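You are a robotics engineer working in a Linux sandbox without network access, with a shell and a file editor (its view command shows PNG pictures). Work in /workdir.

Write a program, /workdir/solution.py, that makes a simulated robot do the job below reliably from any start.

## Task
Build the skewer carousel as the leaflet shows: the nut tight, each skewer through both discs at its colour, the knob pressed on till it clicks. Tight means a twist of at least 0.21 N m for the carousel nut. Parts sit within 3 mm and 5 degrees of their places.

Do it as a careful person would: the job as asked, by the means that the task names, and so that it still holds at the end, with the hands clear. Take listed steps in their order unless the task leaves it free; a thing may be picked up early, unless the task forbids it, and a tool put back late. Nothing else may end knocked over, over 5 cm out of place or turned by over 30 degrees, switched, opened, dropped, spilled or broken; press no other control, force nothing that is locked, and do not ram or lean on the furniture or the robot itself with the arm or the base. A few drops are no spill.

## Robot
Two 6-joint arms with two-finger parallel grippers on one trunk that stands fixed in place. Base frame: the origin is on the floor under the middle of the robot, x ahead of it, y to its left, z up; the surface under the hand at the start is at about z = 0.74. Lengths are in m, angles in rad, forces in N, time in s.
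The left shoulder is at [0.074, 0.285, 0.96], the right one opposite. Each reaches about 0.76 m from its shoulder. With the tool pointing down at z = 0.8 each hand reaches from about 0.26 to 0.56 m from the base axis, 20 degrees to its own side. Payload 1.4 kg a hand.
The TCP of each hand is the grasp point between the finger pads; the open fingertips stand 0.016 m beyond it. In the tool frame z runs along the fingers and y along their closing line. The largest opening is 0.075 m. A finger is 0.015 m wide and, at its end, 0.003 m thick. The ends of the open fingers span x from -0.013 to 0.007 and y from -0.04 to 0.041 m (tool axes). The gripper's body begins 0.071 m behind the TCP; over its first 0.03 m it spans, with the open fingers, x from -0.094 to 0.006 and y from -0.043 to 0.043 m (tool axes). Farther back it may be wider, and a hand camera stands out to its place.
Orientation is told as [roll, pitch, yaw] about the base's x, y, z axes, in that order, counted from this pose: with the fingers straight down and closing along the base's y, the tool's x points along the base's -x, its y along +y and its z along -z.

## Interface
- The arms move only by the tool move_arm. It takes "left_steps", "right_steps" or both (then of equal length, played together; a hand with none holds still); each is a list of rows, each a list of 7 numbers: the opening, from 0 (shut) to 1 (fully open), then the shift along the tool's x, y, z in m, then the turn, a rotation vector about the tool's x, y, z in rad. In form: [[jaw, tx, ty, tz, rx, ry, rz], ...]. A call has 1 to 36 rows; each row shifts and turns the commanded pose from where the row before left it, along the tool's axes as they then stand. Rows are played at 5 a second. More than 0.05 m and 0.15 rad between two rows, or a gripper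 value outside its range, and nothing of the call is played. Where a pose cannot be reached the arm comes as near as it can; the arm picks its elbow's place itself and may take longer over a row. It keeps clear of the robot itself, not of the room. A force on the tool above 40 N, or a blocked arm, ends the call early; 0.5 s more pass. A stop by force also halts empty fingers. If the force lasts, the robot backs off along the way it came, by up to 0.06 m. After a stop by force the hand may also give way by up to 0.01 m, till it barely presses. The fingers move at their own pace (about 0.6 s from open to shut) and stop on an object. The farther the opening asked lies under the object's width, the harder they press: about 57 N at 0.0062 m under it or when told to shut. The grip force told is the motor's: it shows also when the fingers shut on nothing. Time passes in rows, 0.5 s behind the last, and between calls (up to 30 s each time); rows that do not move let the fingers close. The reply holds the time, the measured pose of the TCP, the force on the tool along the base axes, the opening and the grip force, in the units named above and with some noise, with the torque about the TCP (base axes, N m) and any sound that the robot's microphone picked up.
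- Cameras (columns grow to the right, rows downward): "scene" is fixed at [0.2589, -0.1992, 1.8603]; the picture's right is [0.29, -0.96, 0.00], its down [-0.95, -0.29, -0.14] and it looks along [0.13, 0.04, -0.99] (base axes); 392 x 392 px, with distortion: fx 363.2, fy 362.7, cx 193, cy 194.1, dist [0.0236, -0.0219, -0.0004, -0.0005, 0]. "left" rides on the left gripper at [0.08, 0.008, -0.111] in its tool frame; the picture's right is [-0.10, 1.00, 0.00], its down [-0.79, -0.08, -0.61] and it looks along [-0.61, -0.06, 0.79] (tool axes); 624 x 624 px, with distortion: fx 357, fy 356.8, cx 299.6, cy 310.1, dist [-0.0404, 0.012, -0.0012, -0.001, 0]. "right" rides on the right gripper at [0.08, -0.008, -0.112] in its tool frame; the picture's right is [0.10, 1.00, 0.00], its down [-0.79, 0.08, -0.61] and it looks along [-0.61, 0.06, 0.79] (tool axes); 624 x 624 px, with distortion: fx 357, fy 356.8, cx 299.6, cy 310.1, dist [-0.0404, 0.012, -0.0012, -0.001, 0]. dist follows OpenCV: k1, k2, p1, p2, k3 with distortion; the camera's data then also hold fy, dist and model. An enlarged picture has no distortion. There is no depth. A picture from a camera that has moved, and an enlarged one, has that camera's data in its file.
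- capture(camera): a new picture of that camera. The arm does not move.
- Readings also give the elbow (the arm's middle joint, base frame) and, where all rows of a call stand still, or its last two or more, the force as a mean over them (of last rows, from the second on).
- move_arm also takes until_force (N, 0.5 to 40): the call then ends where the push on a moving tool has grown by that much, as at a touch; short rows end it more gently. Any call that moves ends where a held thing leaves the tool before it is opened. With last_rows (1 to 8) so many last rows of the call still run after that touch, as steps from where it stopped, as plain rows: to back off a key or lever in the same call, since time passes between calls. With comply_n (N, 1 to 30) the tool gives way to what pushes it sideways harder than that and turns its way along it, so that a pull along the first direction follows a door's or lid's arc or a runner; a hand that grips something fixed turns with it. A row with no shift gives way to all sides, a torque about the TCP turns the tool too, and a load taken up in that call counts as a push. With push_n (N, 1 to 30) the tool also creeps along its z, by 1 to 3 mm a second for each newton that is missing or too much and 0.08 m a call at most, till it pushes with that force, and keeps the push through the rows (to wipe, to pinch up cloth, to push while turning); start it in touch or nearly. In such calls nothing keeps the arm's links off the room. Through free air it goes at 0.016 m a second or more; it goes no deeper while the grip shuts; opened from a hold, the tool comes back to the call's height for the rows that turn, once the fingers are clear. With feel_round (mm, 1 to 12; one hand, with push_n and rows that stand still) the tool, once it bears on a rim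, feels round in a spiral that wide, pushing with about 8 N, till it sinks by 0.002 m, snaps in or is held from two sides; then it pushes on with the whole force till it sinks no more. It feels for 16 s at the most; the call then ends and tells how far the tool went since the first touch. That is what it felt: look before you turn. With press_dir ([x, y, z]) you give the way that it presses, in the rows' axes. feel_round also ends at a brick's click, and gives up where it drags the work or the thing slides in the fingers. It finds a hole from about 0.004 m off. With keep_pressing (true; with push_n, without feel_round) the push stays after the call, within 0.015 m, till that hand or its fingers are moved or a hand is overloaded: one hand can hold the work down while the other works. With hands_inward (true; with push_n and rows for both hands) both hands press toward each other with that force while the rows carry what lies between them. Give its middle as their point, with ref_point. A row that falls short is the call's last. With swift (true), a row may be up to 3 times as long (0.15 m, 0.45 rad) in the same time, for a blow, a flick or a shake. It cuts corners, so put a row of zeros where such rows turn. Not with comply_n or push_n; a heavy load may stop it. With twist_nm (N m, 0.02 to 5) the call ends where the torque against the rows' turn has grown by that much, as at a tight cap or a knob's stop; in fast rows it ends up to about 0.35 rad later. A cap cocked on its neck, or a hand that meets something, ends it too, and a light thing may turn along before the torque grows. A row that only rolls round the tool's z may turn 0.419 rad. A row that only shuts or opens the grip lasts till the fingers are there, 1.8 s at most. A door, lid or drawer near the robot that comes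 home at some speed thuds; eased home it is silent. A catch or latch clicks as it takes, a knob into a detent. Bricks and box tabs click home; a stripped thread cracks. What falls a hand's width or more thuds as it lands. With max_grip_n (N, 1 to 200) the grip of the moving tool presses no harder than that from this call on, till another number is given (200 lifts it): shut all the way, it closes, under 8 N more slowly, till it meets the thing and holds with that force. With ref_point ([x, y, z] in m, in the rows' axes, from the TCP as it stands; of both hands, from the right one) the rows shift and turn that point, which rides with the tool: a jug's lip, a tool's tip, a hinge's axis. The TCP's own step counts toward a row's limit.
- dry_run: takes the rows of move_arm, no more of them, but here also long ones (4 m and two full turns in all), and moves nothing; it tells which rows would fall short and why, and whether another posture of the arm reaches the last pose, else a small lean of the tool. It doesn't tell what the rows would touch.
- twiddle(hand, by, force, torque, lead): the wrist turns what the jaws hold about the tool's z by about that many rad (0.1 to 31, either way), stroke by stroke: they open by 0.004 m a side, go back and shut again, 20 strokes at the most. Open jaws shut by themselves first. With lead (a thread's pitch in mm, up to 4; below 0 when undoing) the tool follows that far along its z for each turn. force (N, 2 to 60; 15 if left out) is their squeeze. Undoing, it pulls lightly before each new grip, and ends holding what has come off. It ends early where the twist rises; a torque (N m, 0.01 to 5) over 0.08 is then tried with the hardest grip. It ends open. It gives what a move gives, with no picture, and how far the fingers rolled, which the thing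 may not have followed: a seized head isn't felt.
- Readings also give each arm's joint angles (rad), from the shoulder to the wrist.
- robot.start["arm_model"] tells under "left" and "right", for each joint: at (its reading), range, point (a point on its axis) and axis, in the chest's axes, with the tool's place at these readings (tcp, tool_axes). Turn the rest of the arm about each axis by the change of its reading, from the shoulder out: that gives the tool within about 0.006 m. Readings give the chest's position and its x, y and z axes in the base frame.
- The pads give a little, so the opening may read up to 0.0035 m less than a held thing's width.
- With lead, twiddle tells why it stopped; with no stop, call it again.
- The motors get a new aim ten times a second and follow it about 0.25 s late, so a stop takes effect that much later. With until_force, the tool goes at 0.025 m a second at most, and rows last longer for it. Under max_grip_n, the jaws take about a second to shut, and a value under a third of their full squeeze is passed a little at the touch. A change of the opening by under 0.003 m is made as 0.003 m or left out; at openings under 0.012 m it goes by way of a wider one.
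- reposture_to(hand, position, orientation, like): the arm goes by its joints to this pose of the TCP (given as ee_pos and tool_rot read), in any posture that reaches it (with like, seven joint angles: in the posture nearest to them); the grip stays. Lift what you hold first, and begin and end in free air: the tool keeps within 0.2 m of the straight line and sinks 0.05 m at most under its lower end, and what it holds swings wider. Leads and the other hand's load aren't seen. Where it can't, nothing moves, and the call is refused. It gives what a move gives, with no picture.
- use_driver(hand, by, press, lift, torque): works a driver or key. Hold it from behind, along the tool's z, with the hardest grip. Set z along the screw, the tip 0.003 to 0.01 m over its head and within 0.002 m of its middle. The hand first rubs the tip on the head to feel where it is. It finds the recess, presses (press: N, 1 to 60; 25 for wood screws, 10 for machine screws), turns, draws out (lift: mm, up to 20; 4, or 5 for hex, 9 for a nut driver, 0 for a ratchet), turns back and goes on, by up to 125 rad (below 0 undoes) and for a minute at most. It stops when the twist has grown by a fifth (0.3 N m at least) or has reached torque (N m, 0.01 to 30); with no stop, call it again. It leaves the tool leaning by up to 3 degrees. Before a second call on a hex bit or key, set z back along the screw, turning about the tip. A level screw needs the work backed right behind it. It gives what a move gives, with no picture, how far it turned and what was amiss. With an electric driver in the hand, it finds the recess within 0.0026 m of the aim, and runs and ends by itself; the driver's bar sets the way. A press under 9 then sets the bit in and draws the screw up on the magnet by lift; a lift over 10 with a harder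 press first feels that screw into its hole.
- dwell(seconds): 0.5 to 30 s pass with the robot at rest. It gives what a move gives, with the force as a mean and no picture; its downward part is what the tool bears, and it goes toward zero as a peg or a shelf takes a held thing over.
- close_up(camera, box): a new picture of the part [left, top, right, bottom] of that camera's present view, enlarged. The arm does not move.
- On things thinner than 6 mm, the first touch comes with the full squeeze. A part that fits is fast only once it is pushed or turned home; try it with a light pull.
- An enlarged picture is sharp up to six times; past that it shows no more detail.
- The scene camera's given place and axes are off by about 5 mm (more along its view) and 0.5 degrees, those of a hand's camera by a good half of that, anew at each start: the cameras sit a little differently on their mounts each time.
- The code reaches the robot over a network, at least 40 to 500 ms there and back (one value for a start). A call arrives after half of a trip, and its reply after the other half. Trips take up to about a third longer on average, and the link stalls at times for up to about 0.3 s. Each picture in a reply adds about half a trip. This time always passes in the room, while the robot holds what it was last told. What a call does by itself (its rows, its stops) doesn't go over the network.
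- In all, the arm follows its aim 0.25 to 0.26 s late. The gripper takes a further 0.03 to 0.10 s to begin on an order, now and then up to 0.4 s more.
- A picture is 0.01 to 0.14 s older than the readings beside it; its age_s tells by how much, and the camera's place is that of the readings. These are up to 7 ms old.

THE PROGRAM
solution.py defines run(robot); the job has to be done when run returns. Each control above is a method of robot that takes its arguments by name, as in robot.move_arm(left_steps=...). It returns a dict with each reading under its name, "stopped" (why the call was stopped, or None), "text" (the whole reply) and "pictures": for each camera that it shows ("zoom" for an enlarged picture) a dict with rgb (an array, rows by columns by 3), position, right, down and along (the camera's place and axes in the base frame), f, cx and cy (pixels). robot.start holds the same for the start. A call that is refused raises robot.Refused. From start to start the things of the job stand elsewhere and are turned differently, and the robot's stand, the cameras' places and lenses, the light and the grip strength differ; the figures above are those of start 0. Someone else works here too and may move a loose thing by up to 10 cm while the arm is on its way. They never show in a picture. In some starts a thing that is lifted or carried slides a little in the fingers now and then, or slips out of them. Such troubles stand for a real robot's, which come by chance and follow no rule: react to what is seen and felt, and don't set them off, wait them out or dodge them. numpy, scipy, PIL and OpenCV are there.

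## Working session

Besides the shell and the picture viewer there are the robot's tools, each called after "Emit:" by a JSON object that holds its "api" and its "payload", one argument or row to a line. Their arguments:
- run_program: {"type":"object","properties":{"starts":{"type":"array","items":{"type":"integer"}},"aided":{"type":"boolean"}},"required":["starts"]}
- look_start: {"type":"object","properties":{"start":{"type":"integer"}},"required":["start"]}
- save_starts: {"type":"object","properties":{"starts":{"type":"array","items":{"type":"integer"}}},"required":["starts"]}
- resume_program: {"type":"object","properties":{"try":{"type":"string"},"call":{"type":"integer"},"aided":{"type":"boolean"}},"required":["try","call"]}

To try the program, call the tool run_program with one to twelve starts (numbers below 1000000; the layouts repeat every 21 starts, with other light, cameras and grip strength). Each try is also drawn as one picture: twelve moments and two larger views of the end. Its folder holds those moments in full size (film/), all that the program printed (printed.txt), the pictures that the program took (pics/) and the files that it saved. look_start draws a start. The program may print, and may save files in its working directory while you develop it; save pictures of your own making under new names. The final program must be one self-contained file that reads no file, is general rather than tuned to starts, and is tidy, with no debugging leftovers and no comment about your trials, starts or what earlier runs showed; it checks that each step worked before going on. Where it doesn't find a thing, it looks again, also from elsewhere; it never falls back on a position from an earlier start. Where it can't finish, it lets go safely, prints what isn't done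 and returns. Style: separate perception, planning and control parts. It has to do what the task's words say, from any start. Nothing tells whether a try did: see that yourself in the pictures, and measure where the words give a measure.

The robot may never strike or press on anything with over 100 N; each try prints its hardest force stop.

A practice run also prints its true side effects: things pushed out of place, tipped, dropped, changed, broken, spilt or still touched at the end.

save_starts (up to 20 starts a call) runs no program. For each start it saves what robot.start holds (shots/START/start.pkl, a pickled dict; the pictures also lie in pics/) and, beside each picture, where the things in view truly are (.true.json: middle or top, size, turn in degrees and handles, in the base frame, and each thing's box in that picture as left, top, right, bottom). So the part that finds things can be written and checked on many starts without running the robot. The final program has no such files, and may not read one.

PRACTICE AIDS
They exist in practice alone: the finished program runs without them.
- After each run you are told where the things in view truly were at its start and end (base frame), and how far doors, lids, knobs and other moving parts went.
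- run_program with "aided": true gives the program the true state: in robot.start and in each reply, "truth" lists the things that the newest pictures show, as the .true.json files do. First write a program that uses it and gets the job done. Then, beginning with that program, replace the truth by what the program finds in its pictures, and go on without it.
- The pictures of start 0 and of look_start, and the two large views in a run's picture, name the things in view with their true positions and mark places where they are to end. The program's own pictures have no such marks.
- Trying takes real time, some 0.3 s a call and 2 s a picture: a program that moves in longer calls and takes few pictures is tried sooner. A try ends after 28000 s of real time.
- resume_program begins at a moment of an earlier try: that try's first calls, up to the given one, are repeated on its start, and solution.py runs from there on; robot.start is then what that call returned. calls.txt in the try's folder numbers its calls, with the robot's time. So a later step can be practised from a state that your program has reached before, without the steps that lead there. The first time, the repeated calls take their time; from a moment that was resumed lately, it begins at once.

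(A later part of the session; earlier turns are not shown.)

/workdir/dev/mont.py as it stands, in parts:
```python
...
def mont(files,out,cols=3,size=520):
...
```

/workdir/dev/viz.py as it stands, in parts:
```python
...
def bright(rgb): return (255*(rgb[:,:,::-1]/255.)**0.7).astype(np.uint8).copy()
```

```bash
cd /workdir; cat src/f_plan.py src/g_hand.py src/h_eyes.py
```

```text
# ======================================================================================
# Planning: room for the hand, grasps and routes
# ======================================================================================

PAD = np.array([2.0, 0.0, 11.0]) * MM
HOVER = 60 * MM


def jaw_room(part):
    """The opening with which the fingers pass a part."""
    return 2 * part.band[0] + 14 * MM


def grasps(part, leans, headings=np.arange(0, 360, 12) * DEG):
    """Tool poses, in the part's frame, that have its axis across the pads; and their leans and shortfalls."""
    _, bottom, top = part.band
    found = []
    for lean in leans:
        drop = (16 * MM - PAD[2]) * abs(math.cos(lean)) + (FINGER_EDGE * MM - PAD[0]) * abs(math.sin(lean))
        deepest = max(bottom + 2.2 * MM + drop, top - 12 * MM)
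        for rise in (0, 2.5 * MM, 5 * MM):
            if deepest + rise < top - 0.5 * MM:
                found += [(tool_pose((deepest + rise) * UP, yaw, lean) @ pose(p=-PAD), lean, rise)
                          for yaw in headings]
    return [np.array(column) for column in zip(*found)]


def raised(poses, lifts):
    """Each pose at each of these heights above itself, along a new axis."""
    return np.array([shift(z=lift) for lift in lifts]) @ np.asarray(poses)[..., None, :, :]


class Planner:
    """Plans for one arm among the things of the map."""

    LEAST_MARGIN = 0.05
    TRAVEL_ROOM = 12 * MM

    def __init__(self, world, side):
        self.world, self.linkage = world, world.calibrations[side].linkage

    def from_robot(self, X):
        """Distance of points from the robot's stand, its mast and the bases of both arms."""
        stand = corner_distance(X[..., 0] - 0.145, X[..., 2] - 0.865)
        base = np.hypot(X[..., 0] - self.linkage.base[0], np.abs(X[..., 1]) - abs(self.linkage.base[1]))
        return np.min([stand, norm(X[..., :2], axis=-1) - 0.1, corner_distance(base - 0.065, X[..., 2] - 1.0)], 0)

    def room(self, q, opening, load=None):
        """For each set of joint angles, the room that hand, forearm and load have beyond what they need."""
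        centres, radii = hand_balls(opening)
        need = radii + np.interp(-centres[:, 2], [-0.01, 0.02, 0.07], [1 * MM, 3 * MM, 6 * MM])
        if load is not None:
            centres, need = np.vstack([centres, load]), np.r_[need, np.zeros(len(load))]
        T, joints, _ = self.linkage.frames(q)
        arm = np.array([[0, 0, 1], [0, 1, 0], [0.2, 0.8, 0], [0.4, 0.6, 0], [0.7, 0.3, 0]]) @ joints[:, 2:5]
        X = np.concatenate([centres @ T[:, :3, :3].transpose(0, 2, 1) + T[:, None, :3, 3], arm], 1)
        need = np.r_[need, np.full(5, 0.05)]
        room = np.minimum((X[..., 2] - TABLE - need).min(1), (self.from_robot(X[:, :-5]) - need[:-5]).min(1))
        for thing in self.world.things:
            for body, P in thing.bodies():
                near = (gap(T, P) < 0.42) & (room > 0)
                if near.any():
                    room[near] = np.minimum(room[near], (body.distance(apply(inverse(P), X[near])) - need).min(1))
        return room

    def strain(self, poses):
        """Cost of how near a run of poses (last axis) takes the joints to their ends; infinite beyond them."""
        q = self.linkage.joints(poses)
        margin = self.linkage.margin(q).min(-1)
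        cost = np.maximum(0, 1 - margin / 0.35) ** 2 * 2 + 0.25 * (q[..., 0, 4:] ** 2).sum(-1)
        return np.where(margin > self.LEAST_MARGIN, cost, np.inf)

    def crowding(self, poses, opening):
        """Cost of how near a run of poses takes the hand to things; infinite where it would touch."""
        q = self.linkage.joints(poses)
        room = self.room(q.reshape(-1, 6), opening).reshape(q.shape[:-1])
        return np.where(room.min(-1) > 0, np.maximum(0, 1 - room / (5 * MM)).mean(-1), np.inf)

    def best(self, cost, *runs):
        """Index of the cheapest choice, and its cost. Each run is (poses for each choice, opening)."""
        cost = cost + sum(self.strain(poses) for poses, _ in runs)
        order = np.argsort(cost, axis=None)[:np.isfinite(cost).sum()]
        choice, least = None, np.inf
        for first in range(0, len(order), 40):
            batch = np.unravel_index(order[first:first + 40], cost.shape)
            total = cost[batch]
            if total[0] > least - 0.5:
                break
            for poses, opening in runs:
                poses, live = np.broadcast_to(poses, cost.shape + poses.shape[-3:]), np.isfinite(total)
                if live.any():
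                    total[live] += self.crowding(poses[batch][live], opening)
            if total.min() < least:
                choice, least = tuple(axis[total.argmin()] for axis in batch), total.min()
        return choice, least

    def leg(self, a, b, step=0.012):
        """Joint angles from a to b, so dense that no point of the hand moves by much more than step."""
        reach = np.array([0.55, 0.55, 0.4, 0.25, 0.2, 0.12])
        return np.linspace(a, b, 2 + int(norm((b - a) * reach) / step))

    def waypoints(self, start, goal):
        """Poses above and behind both ends of a route, and near the arm's base."""
        found, base = [], self.linkage.base * [1, 1, 0]
        for T in self.linkage.tool(np.array([start, goal])):
            out = unit((T[:3, 3] - base) * [1, 1, 0])
            found += [pose(p=up * UP - back * out) @ T for up, back in ((0.04, 0), (0.1, 0), (0.03, 0.07), (0.1, 0.1))]
            found.append(T @ shift(z=-0.06))
            lean = np.clip(tilt_of(T @ pose(FINGERS_DOWN)), 20 * DEG, 50 * DEG)
            found += [tool_pose(base + far * out + high * UP, heading(out), lean)
                      for far, high in ((0.27, 0.93), (0.3, 1.02), (0.42, 1.0), (0.33, 1.1))]
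        q = self.linkage.joints(np.array(found))
        return q[self.linkage.margin(q) > self.LEAST_MARGIN]

    def route(self, start, goal, opening, load=None):
        """Joint angles to pass on the shortest free way from start to goal, or None."""
        nodes = np.vstack([start, goal, self.waypoints(start, goal)])
        room = np.minimum(self.room(nodes, opening, load) - 1 * MM, self.TRAVEL_ROOM)
        lengths = 0.3 * norm(nodes[:, None] - nodes, axis=2) + 0.05
        cramped = np.r_[False, False, room[2:] < min(self.TRAVEL_ROOM, room[:2].max())]
        lengths[cramped], lengths[:, cramped] = 0, 0
        free = set()
        while True:
            before = dijkstra(lengths, indices=1, return_predecessors=True)[1]
            if before[0] < 0:
                return None
            way = [0]
            while way[-1] != 1:
                way.append(before[way[-1]])
            for a, b in zip(way, way[1:]):
                if (a, b) not in free:
                    leg = self.leg(nodes[a], nodes[b])
                    rise = np.arange(len(leg)) * 1.5 * MM
                    need = np.minimum(self.TRAVEL_ROOM, np.minimum(room[a] + rise, room[b] + rise[::-1]))
                    if (self.room(leg, opening, load) < need).any():
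                        lengths[a, b] = lengths[b, a] = 0
                        break
                    free.add((a, b))
            else:
                return nodes[way]


# ======================================================================================
# Control: one hand
# ======================================================================================

class Trouble(Exception):
    """A step did not go as planned."""


class Hand:
    """Moves one arm to true poses, allowing for what its readings miss."""

    PLAY = 0.0025

    def __init__(self, robot, side, world):
        self.robot, self.side = robot, side
        self.calibration, self.planner = world.calibrations[side], Planner(world, side)
        self.linkage = self.calibration.linkage
        self.reply, self.sense = robot.start, np.zeros(6)
        self.command = self.read_joints
        self.opening = min(self.reading('finger_gap'), FULL_OPENING)
        self.load = self.hold = None

    def reading(self, name):
        return self.reply[self.side + '_' + name]

    @property
    def read_joints(self):
        return self.linkage.joints(read_pose(self.reply, self.side))

    @property
    def joints(self):
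        q = self.read_joints
        return q + self.calibration.correction(q, self.sense)

    @property
    def pose(self):
        return self.linkage.tool(self.joints)

    @property
    def camera(self):
        return self.pose @ self.calibration.lens

    def send(self, commands, **options):
        """Plays commanded joint angles as rows; tells why the robot stopped, if it did."""
        jaw = float(np.clip(self.opening / FULL_OPENING, 0, 1))
        dense, last = [], self.command
        for q in commands:
            d = difference(*self.linkage.tool(np.array([last, q])))
            dense += list(np.linspace(last, q, 2 + int(max(norm(d[:3]) / 0.045, norm(d[3:]) / 0.14)))[1:])
            last = q
        for first in range(0, len(dense), 36):
            path = np.array([self.command] + dense[first:first + 36])
            poses, before = self.linkage.tool(path), self.read_joints
            rows = [[jaw, *difference(a, b).tolist()] for a, b in zip(poses, poses[1:])]
            self.reply = self.robot.move_arm(**{self.side + '_steps': rows}, **options)
            stopped = self.reply['stopped'] or ('out of reach' if 'hand out of reach' in self.reply['text'] else None)
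            passed = [] if stopped else list(path[1:-1] + before - path[0])
            for step in np.diff([before] + passed + [self.read_joints], axis=0):
                self.sense = np.clip(self.sense + step / self.PLAY, -1, 1)
            self.command = self.nearest(path) if stopped else path[-1]
            if stopped:
                return stopped
        return None

    def nearest(self, path):
        """Where the command lies after a stop: as far along its path as the arm got, or at the arm itself."""
        if 'now the measured one' in self.reply['text']:
            return self.read_joints
        q = np.concatenate([np.linspace(a, b, 20) for a, b in zip(path, path[1:])])
        poses, now = self.linkage.tool(q), read_pose(self.reply, self.side)
        return q[np.argmin(np.hypot(gap(poses, now), 0.05 * norm(poses[:, :3, :3] - now[:3, :3], axis=(1, 2))))]

    def follow(self, path, keep=True, **options):
        """Moves along true joint angles. With keep, the present lead of the command over the arm stays."""
        lead, sense, last, commands = self.command - self.read_joints, self.sense, self.joints, []
        for k, q in enumerate(path):
            sense, last = np.clip(sense + (q - last) / self.PLAY, -1, 1), q
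            share = 1 if keep else 1 - (k + 1) / len(path)
            commands.append(q - self.calibration.correction(q, sense) + share * lead)
        return self.send(commands, **options)

    def slide(self, goal, step=0.012, **options):
        """Moves the tool along a straight line; tells why the robot stopped, if it did."""
        start = self.pose
        d = difference(start, goal)
        count = 1 + int(max(norm(d[:3]) / step, norm(d[3:]) / 0.08))
        path = self.linkage.joints(np.array([blend(start, goal, (k + 1) / count) for k in range(count)]))
        if self.linkage.margin(path).min() < -0.03:
            raise Trouble('out of reach')
        return self.follow(path, **options)

    def glide(self, goal, **options):
        """A slide through free air."""
        stopped = self.slide(goal, **options)
        if stopped:
            raise Trouble(stopped)

    def travel(self, goal):
        """Goes to a pose by a free route."""
        q = self.linkage.joints(goal)
        load = None if self.load is None else apply(self.hold, self.load.points)
        opening = max(self.opening, self.reading('finger_gap'))
        way = self.planner.route(self.joints, q, opening, load) if self.linkage.margin(q) > 0 else None
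        if way is None:
            raise Trouble('no free route')
        path = []
        for a, b in zip(way, way[1:]):
            share = np.linspace(0, 1, 1 + len(self.planner.leg(a, b, 0.035 if load is None else 0.025)))[1:, None]
            path += list(a + (b - a) * (share + share ** 2 * (3 - 2 * share)) / 2)
        stopped = self.follow(path, keep=False)
        if stopped or gap(self.pose, goal) > 0.02:
            raise Trouble(stopped or 'the arm fell short')

    def settle(self, goal, point=PAD, within=0.8 * MM, tries=4):
        """Corrects the pose until a point of the tool frame is where the goal has it."""
        for k in range(tries):
            now = self.pose
            if norm(apply(now, point) - apply(goal, point)) < within and norm(difference(now, goal)[3:]) < 0.01:
                return
            self.glide(blend(now, goal, 0.7 if k else 1.0))

    def set_jaws(self, opening, **options):
        self.opening = opening
        self.send([self.command] * 2, **options)

    def relax(self):
        """Lets the command go to where the arm is, so that nothing is pushed."""
        self.send([self.read_joints])


# ======================================================================================
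# Perception: looking at things with the hands' cameras
# ======================================================================================

WORK_AREA = np.array([(0.16, -0.6), (0.8, 0.68)])
GRAIN = 0.8 * MM


class Eyes:
    """Takes pictures and keeps the map up to date from them."""

    def __init__(self, robot, world):
        self.robot, self.world = robot, world
        self.replies = []  # DEBUG

    def picture(self, hand, points=None):
        """An enlarged picture of these points (base frame), or of the camera's whole view."""
        size = hand.calibration.view.size
        low, high = np.zeros(2), size
        if points is not None:
            pixels = hand.calibration.view.project(apply(inverse(hand.camera), points))
            low, high = np.clip([pixels.min(0), pixels.max(0)], 0, size)
            width = np.clip((high - low).max() + 16, size[0] / 6, size.min())
            low = np.clip((low + high - width) / 2, 0, size - width)
            high = low + width
        reply = self.robot.close_up(camera=hand.side, box=[int(v) for v in (*low, *high)])
        picture = Picture(reply['pictures']['zoom'])
        picture.reply = reply  # DEBUG
        picture.side, picture.sense = hand.side, hand.sense
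        picture.q = hand.linkage.joints(picture.camera @ inverse(hand.calibration.mount))
        picture.opening = hand.reading('finger_gap')
        return picture

    def overview(self, name, view, fix):
        """The work area as a camera sees it, pieced together from enlarged pictures and laid level.
        view is a whole picture of that camera; fix leads from its given place to its true one."""
        eye = (fix @ view.camera)[:3, 3]
        (near, right), (far, left) = WORK_AREA
        whole = Picture(dict(rgb=np.zeros((int((far - near) / GRAIN), int((left - right) / GRAIN), 3), np.uint8),
                             f=(eye[2] - TABLE) / GRAIN, cx=(left - eye[1]) / GRAIN, cy=(far - eye[0]) / GRAIN,
                             position=eye, right=(0, -1, 0), down=(-1, 0, 0), along=(0, 0, -1)))
        count = int(np.clip(round(whole.f / view.f), 1, 5))
        grid = [(x, y, TABLE) for x in np.linspace(near, far, 20) for y in np.linspace(right, left, 40)]
        pixels = view.project(apply(inverse(fix @ view.camera), grid))
        for cell in np.unique(pixels[view.inside(pixels)] * count // view.size, axis=0):
            box = np.clip([cell * view.size / count - 4, (cell + 1) * view.size / count + 4], 0, view.size)
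            reply = self.robot.close_up(camera=name, box=box.astype(int).ravel().tolist())
            self.replies.append(reply)  # DEBUG
            tile = Picture(reply['pictures']['zoom'])
            warp = tile.matrix @ (inverse(fix @ tile.camera) @ whole.camera)[:3, :3] @ np.linalg.inv(whole.matrix)
            cv2.warpPerspective(tile.rgb, warp, whole.size.tolist(), whole.rgb, cv2.WARP_INVERSE_MAP | cv2.INTER_LINEAR,
                                cv2.BORDER_TRANSPARENT)
        return whole

    def camera(self, picture):
        return self.world.calibrations[picture.side].camera(picture.q, picture.sense)[0]

    def screens(self, hand, picture, target, skip=None):
        """What may stand between the camera and a target, given as a ball (centre, radius)."""
        tool, back = inverse(hand.calibration.lens), inverse(self.camera(picture))
        found = [(block, tool) for block in hand_blocks(picture.opening)]
        if hand.load is not None and skip is not hand:
            found.append((hand.load.shape, tool @ hand.hold))
        sight = apply(back, target[0])
        for thing in self.world.things:
            for body, T in thing.bodies() if thing is not skip else ():
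                if isinstance(body, Part):
                    middle = apply(back @ T, body.middle)
                    nearest = sight * np.clip(middle @ sight / (sight @ sight), 0, 1)
                    if norm(middle - nearest) < target[1] + math.hypot(body.shape.radius, body.middle[2]):
                        found.append((body.shape, back @ T))
        return found

    def check_fingers(self, hand):
        """Finds where the camera sits from the hand's own fingers."""
        opening = hand.reading('finger_gap')
        shape = finger_shape(opening)
        picture = self.picture(hand, apply(hand.pose, np.vstack(shape.lines)))
        fit = search_shape([picture], shape, [inverse(hand.calibration.lens)], 8 * MM, spread(4 * MM, 0.4 * DEG))[0]
        if fit.score > 0.45:
            self.world.learn_seat(hand.side, fit)
            self.world.solve()
        return fit

    def spot(self, hand, thing, picture, slack, turn_sigma=3 * DEG, yaws=(0,)):
        """The best fit of a thing near where the map has it."""
        ball = apply(thing.T, thing.part.middle), thing.shape.radius + thing.shape.height / 2
        expected = inverse(self.camera(picture)) @ thing.T
        guesses = [expected @ pose(rot_z(yaw)) for yaw in yaws]
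        return search_shape([picture], thing.shape, guesses, slack, spread(10 * MM, turn_sigma, 8 * DEG),
                            self.screens(hand, picture, ball, thing), tries=2 + len(yaws) // 2)[0]

    def note(self, thing, picture, fit):
        thing.sightings.append(Sighting(picture, fit, thing.shape))
        self.world.solve()

    def look(self, hand, thing, slack=6 * MM, least=0.4, **options):
        """Looks at a thing; tells whether it was seen there."""
        points = apply(thing.T, thing.part.points)
        picture = self.picture(hand, np.vstack([points + slack * v for v in ring(1, 0, 4)]))
        fit = self.spot(hand, thing, picture, slack, **options)
        debug(self, hand, picture, thing.shape, fit, 'look ' + thing.part.name)
        if fit.score < least:
            return False
        self.note(thing, picture, fit)
        return True

    def look_at_load(self, hand, shift_sigma=2 * MM, turn_sigma=3 * DEG):
        """Finds how the held part sits in the fingers; tells whether it was seen."""
        part, lens = hand.load, hand.calibration.lens
        picture = self.picture(hand, apply(hand.pose @ hand.hold, part.points))
        ball = apply(hand.pose @ hand.hold, part.middle), 0
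        fit = search_shape([picture], part.shape, [inverse(lens) @ hand.hold], 3 * shift_sigma,
                           spread(shift_sigma, turn_sigma), self.screens(hand, picture, ball, hand), tries=2)[0]
        debug(self, hand, picture, part.shape, fit, 'load ' + part.name)
        if fit.score < 0.4:
            return False
        hand.hold = lens @ fit.T
        return True
```

```bash
cd /workdir; for f in build dbg x1 x2 x3 x4 dm viz mont; do echo "### $f"; cat dev/$f.py; done
```

```text
### build
import sys,glob,os
fs=sorted(glob.glob('/workdir/src/[a-z]_*.py'))
s=''.join(open(f).read() for f in fs)
s+='\n\n'+open('/workdir/dev/dbg.py').read()
for e in sys.argv[1:]: s+='\n\n'+open('/workdir/dev/'+e+'.py').read()
open('/workdir/solution.py','w').write(s); compile(s,'s','exec')
### dbg
import sys,pickle,os,time; sys.path.insert(0,'/workdir/dev')
from viz import *
np.set_printoptions(precision=1,suppress=True,linewidth=200)
_n=[0]; _log=[]
def truths(r,name): return [t for t in r.get('truth',[]) if name.split()[-1] in t['name'] and name.split()[0] in t['name']]
def true_pose(t,part):
    return upright(np.array(t['centre'])-part.middle,t['yaw']*DEG)
def debug(eyes,hand,picture,shape,fit,label):
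    _n[0]+=1; W=eyes.camera(picture)@fit.T; mid=apply(W,[0,0,shape.height/2]); s=''
    T=truths(picture.reply,label.split(' ',1)[1])
    if T:
        t=min(T,key=lambda t:norm(mid-t['centre'])); s='err %s yaw %.1f true tilt %d'%((mid-t['centre'])*1000,wrap(yaw_of(W)/DEG-t['yaw'],90),t['tilt'])
    sd=np.sqrt(np.diag(fit.covariance))*np.repeat([1000,1/DEG],3) if fit.covariance is not None else ''
    print('  [%d t=%.0f %s] %s score %.2f tilt %.1f %s sd %s'%(_n[0],hand.reply['clock'],hand.side[0],label,fit.score,tilt_of(W)/DEG,s,sd))
    im=bright(picture.rgb); scr=[(b,inverse(hand.calibration.lens)) for b in hand_blocks(picture.opening)]
    draw(im,Outline(picture,shape,fit.T,scr,pitch=9).pixels); cv2.putText(im,'%d %s %.2f'%(_n[0],label,fit.score),(5,615),0,.9,(0,255,255),2)
    _log.append(dict(n=_n[0],call=getattr(hand.robot,'n',0),label=label,T=fit.T,W=W,score=fit.score,opening=picture.opening,lens=hand.calibration.lens,side=hand.side,hold=hand.hold,load=hand.load and hand.load.name)); pickle.dump(_log,open('fits.pkl','wb'))
    os.makedirs('dbg',exist_ok=True); cv2.imwrite('dbg/%03d.jpg'%_n[0],im)

class Counted:
    def __init__(s,robot,n=0): s._r=robot; s.n=n; s.start=robot.start; s.Refused=robot.Refused
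    def __getattr__(s,name):
        f=getattr(s._r,name)
        def call(**kw):
            s.n+=1; r=f(**kw)
            if r.get('heard'): print('   HEARD',r['heard'],'at call',s.n,'t=%.0f'%r['clock'])
            L=[l for l in r.get('text','').split('\n') if l and not l.startswith(('left_','right_','left joints','right joints','stopped in row','chest','clock','truth','heard'))]
            if L and name not in('close_up','capture'): print('   TEXT call',s.n,' | '.join(L)[:400])
            return r
        return call
def _named(): return {v.name:v for v in globals().values() if isinstance(v,Part)}
def checkpoint(robot,name,state):
    class P(pickle.Pickler):
        def persistent_id(s,o):
            if isinstance(o,Counted): return ('robot',)
            if isinstance(o,Part): return ('part',o.name)
            if isinstance(o,Shape):
                for p in _named().values():
                    if p.shape is o: return ('shape',p.name)
            if isinstance(o,type) and globals().get(o.__name__) is o: return ('class',o.__name__)
    P(open('cp_%s.pkl'%name,'wb')).dump((robot.n,state)); print('CHECKPOINT',name,'call',robot.n)
def restore(robot,run,name):
    robot=Counted(robot)
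    class U(pickle.Unpickler):
        def persistent_load(s,p): return robot if p[0]=='robot' else _named()[p[1]] if p[0]=='part' else _named()[p[1]].shape if p[0]=='shape' else globals()[p[1]]
    robot.n,state=U(open(rundir(run)+'/cp_%s.pkl'%name,'rb')).load(); return robot,state
### x1
def view_pose(hand,target,dist,yaw_off,lean,off=20*DEG):
    out=heading(np.array(target)-hand.linkage.base)
    T=tool_pose([0,0,0],out+yaw_off,lean); C=T@hand.calibration.lens
    return pose(p=np.array(target)-apply(C,np.array([0,-math.sin(off),math.cos(off)])*dist))@T
def boot(robot):
    world=Map(robot.start); eyes=Eyes(robot,world); H={s:Hand(robot,s,world) for s in ('left','right')}
    TH={}
    for part in [FOOT]+STACK+[NUT]:
        t=truths(robot.start,part.name)[0]; TH[part]=Thing(part,true_pose(t,part),None); world.things.append(TH[part])
        if part is FOOT: TH[part].level=TABLE
    for t in truths(robot.start,'red skewer')+truths(robot.start,'green skewer'):
        p=RED_SKEWER if 'red' in t['name'] else GREEN_SKEWER; world.things.append(Thing(p,true_pose(t,p)))
    for h in H.values(): h.travel(park(h))
    for h in H.values():
        print('fingers',eyes.check_fingers(h).score,h.calibration.errors[18:21]*1000)
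        big=[PAN] if h.side=='right' else [SILVER_DISC,BLACK_DISC]; k=0
        for part,views in [(FOOT,[(0.3,0,20),(0.27,35,35),(0.27,-35,30)])]+[(p,[(0.24,0,5),(0.22,40,25),(0.22,-40,25)]) for p in big]:
            for dist,yo,lean in views:
                try: h.travel(view_pose(h,apply(TH[part].T,part.middle*.7),dist,yo*DEG,lean*DEG))
                except Trouble as e: print('skip',e); continue
                eyes.look(h,TH[part],slack=0.03 if k<3 else 0.012,turn_sigma=5*DEG); k+=1
        h.travel(park(h)); print(h.side,h.calibration.errors[:6]/DEG,h.calibration.errors[6:12]*100,h.calibration.errors[12:18]/DEG*10,h.calibration.errors[18:]*1000)
    for p,t in TH.items():
        if t.sightings: print(p.name,difference(true_pose(truths(robot.start,p.name)[0],p),t.T)*np.repeat([1000,1/DEG],3))
    return world,eyes,H,TH
def park(h):
    s=np.sign(h.linkage.base[1]); return tool_pose([0.28,s*0.38,1.03],s*0.35,15*DEG)
def run(robot):
    world,eyes,H,TH=boot(robot)
    pickle.dump((world,{s:(h.sense,h.command) for s,h in H.items()}) and 0,open('x.pkl','wb'))
### x2
def say(h,label):
    r=h.reply; extra={k:v for k,v in r.items() if 'sound' in k or 'heard' in k}
    L=[l for l in r['text'].split('\n') if not l.startswith(('left','right','chest','clock','truth')) and 'joints allow' not in l]
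    print(' ',label,'t=%.0f'%r['clock'],'F',np.array(r.get(h.side+'_mean force',h.reading('ft_force'))),'M',h.reading('ft_torque'),'gap %.1f'%(h.reading('finger_gap')*1000),'grip',h.reading('grasp_force'),extra or '',' | '.join(L)[:300])
def plan(hand,thing,goals,lifts,wish,leans):
    G,lean,rise=grasps(thing.part,leans); P=hand.planner; w=jaw_room(thing.part)
    cost=(np.abs(lean-wish)/(12*DEG)+rise/(3*MM))[:,None]+np.zeros(len(goals))
    pick=raised(thing.T@G,[0,0.02,HOVER])[:,None]; place=raised(np.array(goals)[None]@G[:,None],lifts)
    t=time.time(); ch,c=P.best(cost,(pick,w),(place,w))
    if ch is None: raise Trouble('no grasp')
    print('plan',thing.part.name,'lean %.0f rise %.1f cost %.2f %.1fs'%(lean[ch[0]]/DEG,rise[ch[0]]*1000,c,time.time()-t),'q',hand.linkage.joints(pick[ch[0],0,0])/DEG,hand.linkage.joints(place[ch][0])/DEG)
    return G[ch[0]],ch[1]
def take(world,eyes,hand,thing,grasp,lift=0.03):
    hand.opening=jaw_room(thing.part)
    hand.travel(shift(z=HOVER)@thing.T@grasp)
    assert eyes.look(hand,thing,slack=0.012)
    goal=world.as_seen(thing)@grasp
    hand.glide(shift(z=0.022)@goal); assert eyes.look(hand,thing)
    seen=world.as_seen(thing); goal=seen@grasp
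    hand.settle(shift(z=0.018)@goal,within=1.0*MM)
    st=hand.slide(goal,step=0.004,until_force=8); say(hand,'down'); hand.settle(goal,within=1.0*MM,tries=2); print('  at',difference(goal,hand.pose)*1000)
    hand.hold=inverse(hand.pose)@seen; hand.hold[1,3]-=apply(hand.hold,[0,0,apply(grasp,PAD)[2]])[1]
    hand.set_jaws(0); say(hand,'shut'); world.remove(thing); hand.load=thing.part
    hand.glide(shift(z=lift)@hand.pose,step=0.008); say(hand,'lifted')
    h0=hand.hold; assert eyes.look_at_load(hand); print('  hold change',difference(h0,hand.hold)*1000)
def stack(world,eyes,hand,thing,foot,wish):
    part=thing.part; turns=[pose(rot_z(k*QUARTER)) for k in range(4)]
    top=STUD_TOP+8*MM; engaged=max(part.seat,0.153-part.shape.height-0.012 if part is not LONG_SPACER else 0.1)
    grasp,k=plan(hand,thing,[foot.T@t for t in turns],[top+0.015,top,engaged+0.001],wish*DEG,np.arange(20,56,2.5)*DEG)
    take(world,eyes,hand,thing,grasp)
    at=lambda F,z:F@turns[k]@shift(z=z)@inverse(hand.hold)
    hand.travel(at(foot.T,top+0.012))
    h0=hand.hold; assert eyes.look_at_load(hand); print('  hold change',difference(h0,hand.hold)*1000)
    eyes.look(hand,foot); F=world.as_seen(foot); print('  local',difference(foot.T,F)*1000)
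    hole=hand.hold[:3,3]
    hand.glide(at(F,top)); hand.settle(at(F,top-0.004),hole); print('  at',difference(at(F,top-.004),hand.pose)*1000)
    zs=np.arange(engaged,part.seat,-0.002)[::1]; zs=np.r_[zs,part.seat]
    q=hand.linkage.joints(np.array([at(F,z) for z in zs])); ok=(hand.planner.room(q,jaw_room(part))>0)&(hand.linkage.margin(q)>0.03); low=zs[max(0,np.argmin(np.r_[ok,False])-1)]
    print('  lowest %.0f seat %.0f'%(low*1000,part.seat*1000))
    st=hand.slide(at(F,low),step=0.005,until_force=10); say(hand,'lowered'); print('  at',difference(F@turns[k],hand.pose@hand.hold)*1000)
    eyes.look_at_load(hand)
    hand.relax(); hand.set_jaws(jaw_room(part)); say(hand,'opened'); hand.load=None
    hand.glide(hand.pose@shift(z=-0.06)); say(hand,'away')
    foot.riders.append((part,turns[k]@shift(z=part.seat))); foot.shape=foot.shape.topped(part.shape,part.seat); world.loosen(foot,None,2*MM,2*DEG)
    eyes.look(hand,foot)

def drag(world,eyes,hand,foot,xy):
    P=hand.planner; G=[];cost=[]
    for k in range(4):
        for lean in np.arange(25,56,5)*DEG:
            for z in (0.09,0.1,0.11,0.12,0.13):
                G.append(tool_pose([0,0,z],k*QUARTER,lean)@pose(p=-PAD*[1,0,0.3])); cost.append(z/0.02)
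    G=np.array(G); end=upright([*xy,TABLE],yaw_of(foot.T)); back=shift(z=-0.05)
    runs=np.stack([foot.T@G@back,foot.T@G],1); ends=np.stack([end@G@back,end@G],1)
    (i,),c=P.best(np.array(cost)+P.strain(ends),(runs,0.04)); g=G[i]; print('drag',g[:3,3]*1000,tilt_of(g@pose(FINGERS_DOWN))/DEG,c)
    hand.opening=0.04; hand.travel(foot.T@g@back); eyes.look(hand,foot); F=world.as_seen(foot)
    hand.glide(F@g); hand.settle(F@g); hand.set_jaws(0); say(hand,'shut'); hold=inverse(hand.pose)@F
    for share in (0.3,0.6,1.0):
        st=hand.follow(hand.linkage.joints(np.array([blend(hand.pose,blend(F,end,share)@inverse(hold),(k+1)/8) for k in range(8)]))); say(hand,'dragged'); print('  at',difference(blend(F,end,share),hand.pose@hold)*1000)
    hand.relax(); say(hand,'relaxed'); world.loosen(foot,upright([*(hand.pose@hold)[:2,3],TABLE],yaw_of(hand.pose@hold)),5*MM,3*DEG)
    hand.set_jaws(0.04); say(hand,'open'); hand.glide(hand.pose@back); eyes.look(hand,foot)
def run(robot):
    robot=Counted(robot)
    world,eyes,H,TH=boot(robot); foot=TH[FOOT]
    checkpoint(robot,'boot',(world,eyes,H,TH))
    drag(world,eyes,H['right'],foot,(0.37,foot.T[1,3]-0.015))
    for part in STACK:
        h=H['right' if part is PAN else 'left']
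        stack(world,eyes,h,TH[part],foot,50 if part.seat<0.05 else 38)
        if part is PAN: h.travel(park(h))
    h.travel(park(h))
    checkpoint(robot,'stacked',(world,eyes,H,TH))
### x3
def tr(r,name):
    t=truths(r,name); return (np.array(t[0]['centre'])*1000,t[0]['yaw'],t[0]['tilt'],{k:v for k,v in t[0].items() if k not in('centre','yaw','tilt','box','size','name')}) if t else None
def spans(hand,F,z,leans,opening):
    P=hand.planner; out={}
    ys=np.arange(-180,180,5)*DEG+heading(F[:3,3]-hand.linkage.base)
    for lean in leans:
        T=np.array([tool_pose(apply(F,[0,0,z]),y,lean*DEG)@pose(p=-PAD) for y in ys]); q=hand.linkage.joints(T)
        ok=hand.linkage.margin(q)>0.08; ok[ok]=P.room(q[ok],opening)>0
        out[lean]=(ys[ok].min()/DEG,ys[ok].max()/DEG,ok.sum()*5) if ok.any() else None
    return out
def run(robot):
    robot,(world,eyes,H,TH)=restore(robot,'026','two'); foot=TH[FOOT]; hand=H['right']; L=H['left']
    t=Thing(KNOB,upright([0.683,-0.297,0.74])); world.things.append(t)
    goals=[foot.T@pose(rot_z(a)) for a in np.arange(24)*15*DEG]
    grasp,k=plan(hand,t,goals,[0.21,0.19,0.177],30*DEG,np.arange(15,56,2.5)*DEG)
    take(world,eyes,hand,t,grasp,lift=0.04)
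    at=lambda F,z:F@inverse(foot.T)@goals[k]@shift(z=z)@inverse(hand.hold)
    hand.travel(at(foot.T,0.205)); eyes.look_at_load(hand); eyes.look(hand,foot); F=world.as_seen(foot)
    hand.settle(at(F,0.194),hand.hold[:3,3]); eyes.look_at_load(hand)
    c=(hand.pose@hand.hold)[:3,3]+0.008*UP; L.travel(view_pose(L,c,0.27,0,35*DEG,off=-17*DEG)); p=eyes.picture(L,c+ring(0.02,0,4)); cv2.imwrite('side.png',bright(p.rgb)); print(eyes.camera(p)[:3,3]*1000-c*1000); L.travel(park(L))
    def show():
        r=robot.close_up(camera='right',box=[200,250,420,470]); t=truths(r,'lifting knob')[0]; print('  at',difference(upright(F[:3,3]),hand.pose@hand.hold)[:3]*1000,t['centre'],t['foot_top_z'],t['tilt'])
    show()
    st=hand.slide(at(F,0.17),step=0.002,until_force=6); say(hand,'in'); show()
    checkpoint(robot,'knob_on',(world,eyes,H,TH,F))
    for n in range(14):
        hand.send([hand.linkage.joints(shift(z=-0.002)@hand.linkage.tool(hand.command))]*2); say(hand,'push'); show()
        if hand.reply.get('heard'): break
    hand.relax(); hand.set_jaws(0.044); hand.load=None; hand.glide(hand.pose@shift(z=-0.05)); show()
### x4
def rest(h):
    s=np.sign(h.linkage.base[1]); return h.linkage.tool([s*1.35,-0.15,1.75,1.45,0,0])
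def outlooks(h):
    s=np.sign(h.linkage.base[1]); V=[]
    for swing,far,high,lean in ((0.3,0.25,1.03,5),(0.2,0.34,1.08,25),(-0.5,0.36,1.08,25),(-0.6,0.3,1.03,5)):
        V.append(tool_pose(h.linkage.base*[1,1,0]+rot_z(s*swing)@[far,0,high],s*swing*0.6,lean*DEG))
    return V
def run(robot):
    robot=Counted(robot); world=Map(robot.start); eyes=Eyes(robot,world); H={s:Hand(robot,s,world) for s in ('left','right')}
    for h in H.values(): h.travel(rest(h))
    G=[]; T={}
    for h in H.values():
        for V in outlooks(h):
            h.travel(V); p=eyes.picture(h); p.guess=eyes.camera(p); G.append({k:v for k,v in p.__dict__.items() if k!='reply'})
            for t in p.reply['truth']: T[t['name'],tuple(t['centre'])]=t
        h.travel(rest(h))
    pickle.dump((G,list(T.values())),open('glances.pkl','wb'))
### dm
import sys,glob; sys.path.insert(0,'/workdir/dev')
from mont import mont; from viz import rundir
fs=sorted(glob.glob(rundir(sys.argv[1])+'/**/*.jpg',recursive=True)); import cv2
sel=eval('np.r_['+sys.argv[2]+']',{'np':__import__('numpy')})
ims=[cv2.imread(fs[i-1]) for i in sel if i<=len(fs)]
mont(ims,'/workdir/pics/m.png',int(sys.argv[3]) if len(sys.argv)>3 else 4,int(sys.argv[4]) if len(sys.argv)>4 else 400)
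### viz
import json,glob,cv2,numpy as np,os
def load_src(*names,g=None):
    g={} if g is None else g
    for n in names: exec(compile(open('/workdir/src/'+n+'.py').read(),n,'exec'),g)
    return g
def rundir(d):
    return sorted(glob.glob('/workdir/runs/*'),key=os.path.getmtime)[-1] if d=='-' else glob.glob('/workdir/runs/'+d+'*')[0]
def picdata(run,n):
    f=glob.glob(rundir(run)+'/pics/%03d_*.png'%n)[0]
    d=json.load(open(f[:-4]+'.json')); d['rgb']=cv2.imread(f)[:,:,::-1].copy(); return d
def draw(im,pix,col=(0,255,0),k=1):
    for p in pix: cv2.circle(im,(int(p[0]*16*k+8*(k-1)),int(p[1]*16*k+8*(k-1))),18,col,-1,cv2.LINE_AA,4)
    return im
def bright(rgb): return (255*(rgb[:,:,::-1]/255.)**0.7).astype(np.uint8).copy()
### mont
import sys,glob,cv2,numpy as np,os
def last(): return sorted(glob.glob('/workdir/runs/*'),key=os.path.getmtime)[-1]
def mont(files,out,cols=3,size=520):
    ims=[]
    for f in files:
        im=cv2.imread(f) if isinstance(f,str) else f
        im=cv2.resize(im,(size,size),interpolation=cv2.INTER_AREA)
        if isinstance(f,str): cv2.putText(im,os.path.basename(f)[:-4],(4,16),0,0.55,(255,255,0),1)
        ims.append(im)
    while len(ims)%cols: ims.append(np.zeros_like(ims[0]))
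    cv2.imwrite(out,np.vstack([np.hstack(ims[i:i+cols]) for i in range(0,len(ims),cols)]))
if __name__=='__main__':
    d=sys.argv[1]; d=last() if d=='-' else glob.glob('/workdir/runs/'+d+'*')[0]
    fs=sorted(glob.glob(d+'/pics/'+sys.argv[2]+'.png'))
    if len(sys.argv)>5: fs=eval('fs['+sys.argv[5]+']')
    print(len(fs)); mont(fs,'/workdir/pics/m.png',int(sys.argv[3]),int(sys.argv[4]))
```

View /workdir/start0/pics/000_scene.png

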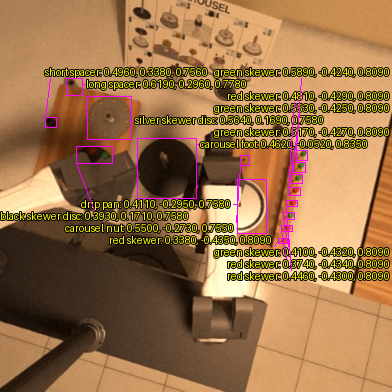

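```bash
cd /workdir; cat > dev/gl.py <<'E'
import sys,pickle; sys.path.insert(0,'/workdir/dev')
from viz import *; from mont import mont
for s in sys.argv[1:]:
    G,T=pickle.load(open(glob.glob('/workdir/runs/*_start%s/glances.pkl'%s)[-1],'rb'))
    mont([bright(g['rgb']) for g in G],'/workdir/pics/gl%s.png'%s,4,480)
    print(s,G[0]['rgb'].shape,G[0]['f'])
    for t in T:
        if 'skewer' not in t['name'] or 'disc' in t['name']: print('  ',t['name'],t['centre'],t.get('size'),t.get('tilt'),t.get('yaw'))
E
python3 dev/gl.py 2 11 18 25 36
```

```text
2 (624, 624, 3) 344.0
   carousel foot [0.505, 0.136, 0.835] [0.188, 0.188, 0.19] 0 6.0
   drip pan [0.399, -0.089, 0.758] [0.166, 0.166, 0.02] 0 -90.0
   short spacer [0.379, 0.47, 0.756] [0.03, 0.03, 0.016] 0 173.0
   silver skewer disc [0.525, 0.34, 0.758] [0.14, 0.14, 0.02] 0 -91.0
   long spacer [0.6, 0.441, 0.778] [0.028, 0.028, 0.06] 0 -131.0
   black skewer disc [0.359, 0.342, 0.758] [0.14, 0.14, 0.02] 0 -91.0
   brass collar [0.348, 0.536, 0.752] [0.036, 0.036, 0.014] 18 47.0
   carousel nut [0.591, -0.054, 0.755] [0.03, 0.03, 0.015] 0 143.0
11 (624, 624, 3) 344.0
   carousel foot [0.43, -0.02, 0.835] [0.188, 0.188, 0.19] 0 -89.0
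   drip pan [0.3, -0.247, 0.758] [0.166, 0.166, 0.02] 0 -88.0
   short spacer [0.408, 0.376, 0.756] [0.03, 0.03, 0.016] 0 -76.0
   silver skewer disc [0.475, 0.229, 0.758] [0.14, 0.14, 0.02] 0 -91.0
   long spacer [0.485, 0.397, 0.778] [0.028, 0.028, 0.06] 0 -61.0
   black skewer disc [0.308, 0.247, 0.758] [0.14, 0.14, 0.02] 0 9.0
   brass collar [0.266, 0.4, 0.755] [0.036, 0.036, 0.014] 0 41.0
   carousel nut [0.585, -0.186, 0.749] [0.03, 0.03, 0.015] 13 112.0
18 (624, 624, 3) 344.0
   carousel foot [0.484, 0.088, 0.835] [0.188, 0.188, 0.19] 0 -13.0
   drip pan [0.399, -0.155, 0.758] [0.166, 0.166, 0.02] 0 -87.0
   short spacer [0.393, 0.441, 0.756] [0.03, 0.03, 0.016] 0 -42.0
   silver skewer disc [0.541, 0.358, 0.758] [0.14, 0.14, 0.02] 0 71.0
   long spacer [0.635, 0.5, 0.77] [0.028, 0.028, 0.06] 0 8.0
   black skewer disc [0.321, 0.323, 0.758] [0.14, 0.14, 0.02] 0 173.0
   brass collar [0.296, 0.501, 0.755] [0.036, 0.036, 0.014] 0 -129.0
   carousel nut [0.612, -0.141, 0.755] [0.03, 0.03, 0.015] 0 -147.0
25 (624, 624, 3) 344.0
   carousel foot [0.476, -0.012, 0.835] [0.188, 0.188, 0.19] 0 -86.0
   drip pan [0.394, -0.255, 0.758] [0.166, 0.166, 0.02] 0 -85.0
   short spacer [0.477, 0.34, 0.756] [0.03, 0.03, 0.016] 0 -90.0
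   silver skewer disc [0.544, 0.207, 0.758] [0.14, 0.14, 0.02] 0 -94.0
   long spacer [0.591, 0.428, 0.754] [0.028, 0.028, 0.06] 90 177.0
   black skewer disc [0.359, 0.222, 0.758] [0.14, 0.14, 0.02] 0 58.0
   brass collar [0.327, 0.371, 0.755] [0.036, 0.036, 0.014] 0 137.0
   carousel nut [0.598, -0.181, 0.755] [0.03, 0.03, 0.015] 0 2.0
36 (624, 624, 3) 344.0
   carousel foot [0.423, 0.035, 0.835] [0.188, 0.188, 0.19] 0 -178.0
   drip pan [0.41, -0.198, 0.758] [0.166, 0.166, 0.02] 0 166.0
   short spacer [0.451, 0.41, 0.756] [0.03, 0.03, 0.016] 0 -6.0
   silver skewer disc [0.569, 0.256, 0.758] [0.14, 0.14, 0.02] 0 -107.0
   long spacer [0.531, 0.443, 0.778] [0.028, 0.028, 0.06] 0 125.0
   black skewer disc [0.382, 0.259, 0.758] [0.14, 0.14, 0.02] 0 -89.0
   brass collar [0.302, 0.444, 0.753] [0.036, 0.036, 0.014] 21 167.0
   carousel nut [0.558, -0.114, 0.755] [0.03, 0.03, 0.015] 0 -131.0
```

View /workdir/pics/gl36.png

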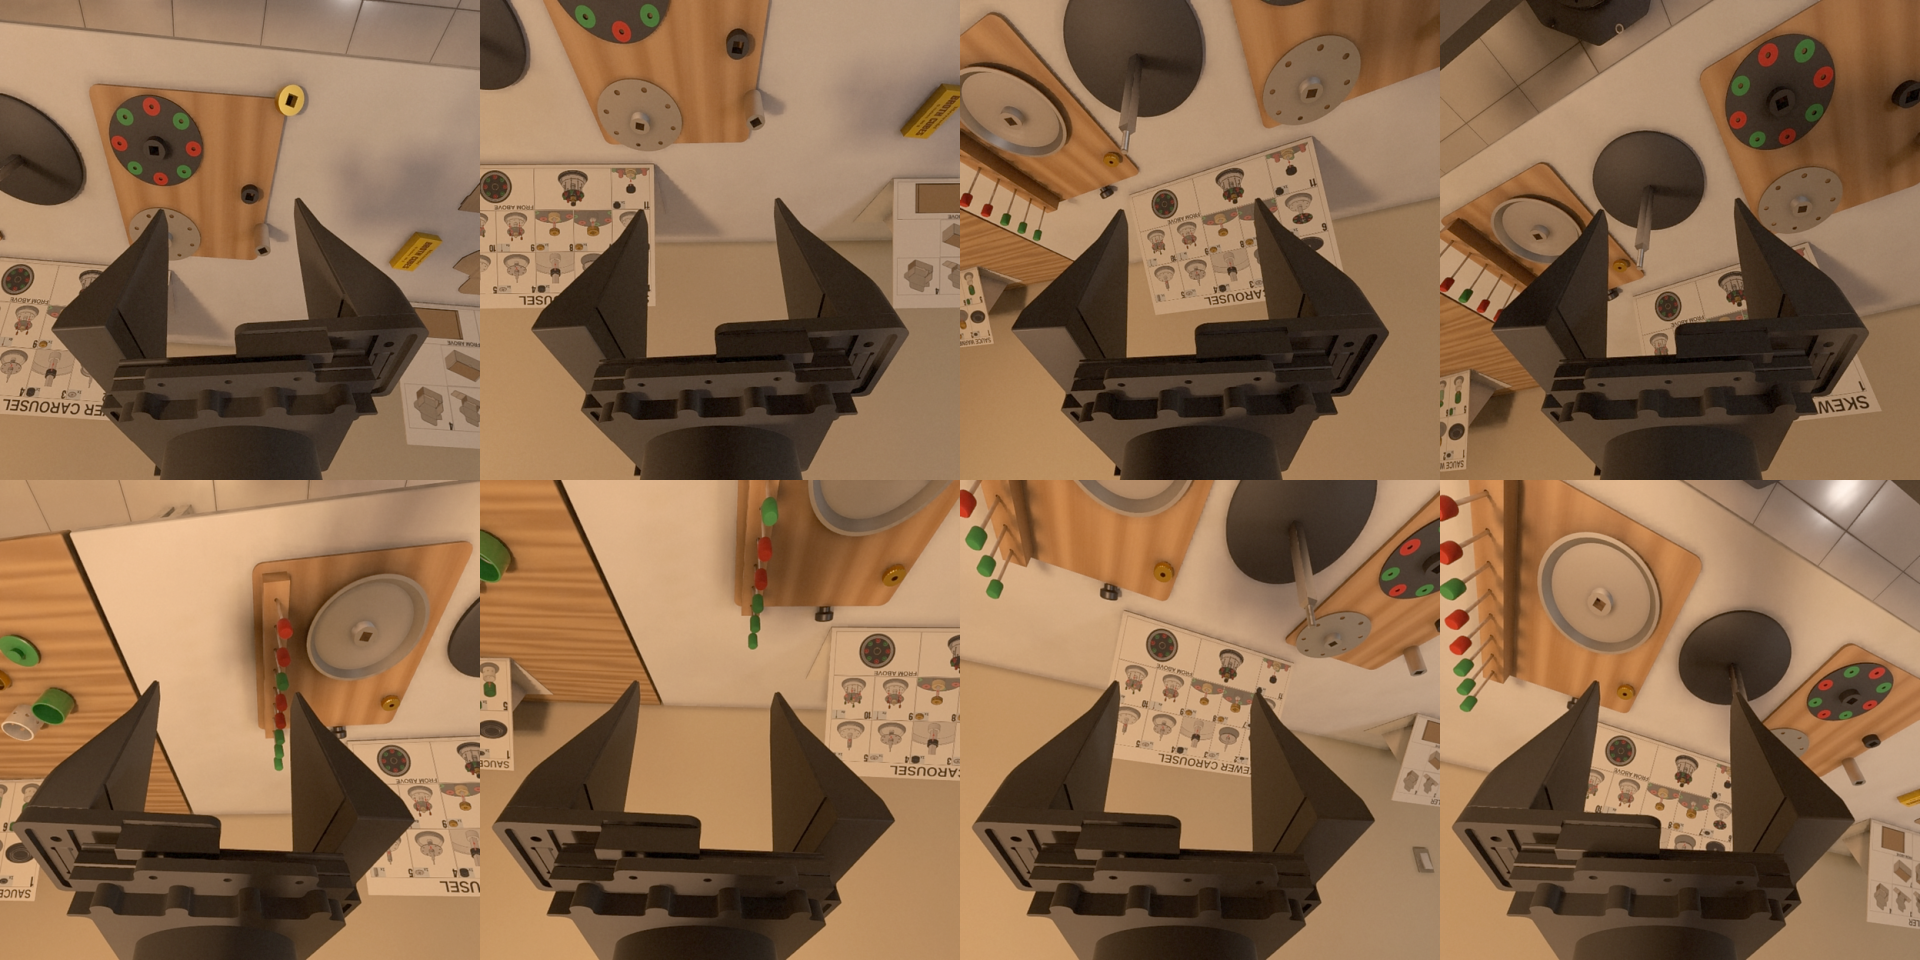

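```bash
cd /workdir; python3 - <<'E'
import sys,pickle; sys.path.insert(0,'/workdir/dev')
from viz import *
rows=[]
for s in (2,11,18,25):
    G,T=pickle.load(open(glob.glob('/workdir/runs/*_start%s/glances.pkl'%s)[-1],'rb'))
    rows.append(np.hstack([cv2.resize(bright(G[i]['rgb'])[:400],(480,308),interpolation=cv2.INTER_AREA) for i in (0,1,5,7)]))
cv2.imwrite('pics/m.png',np.vstack(rows))
E
```

```text
(no output)
```

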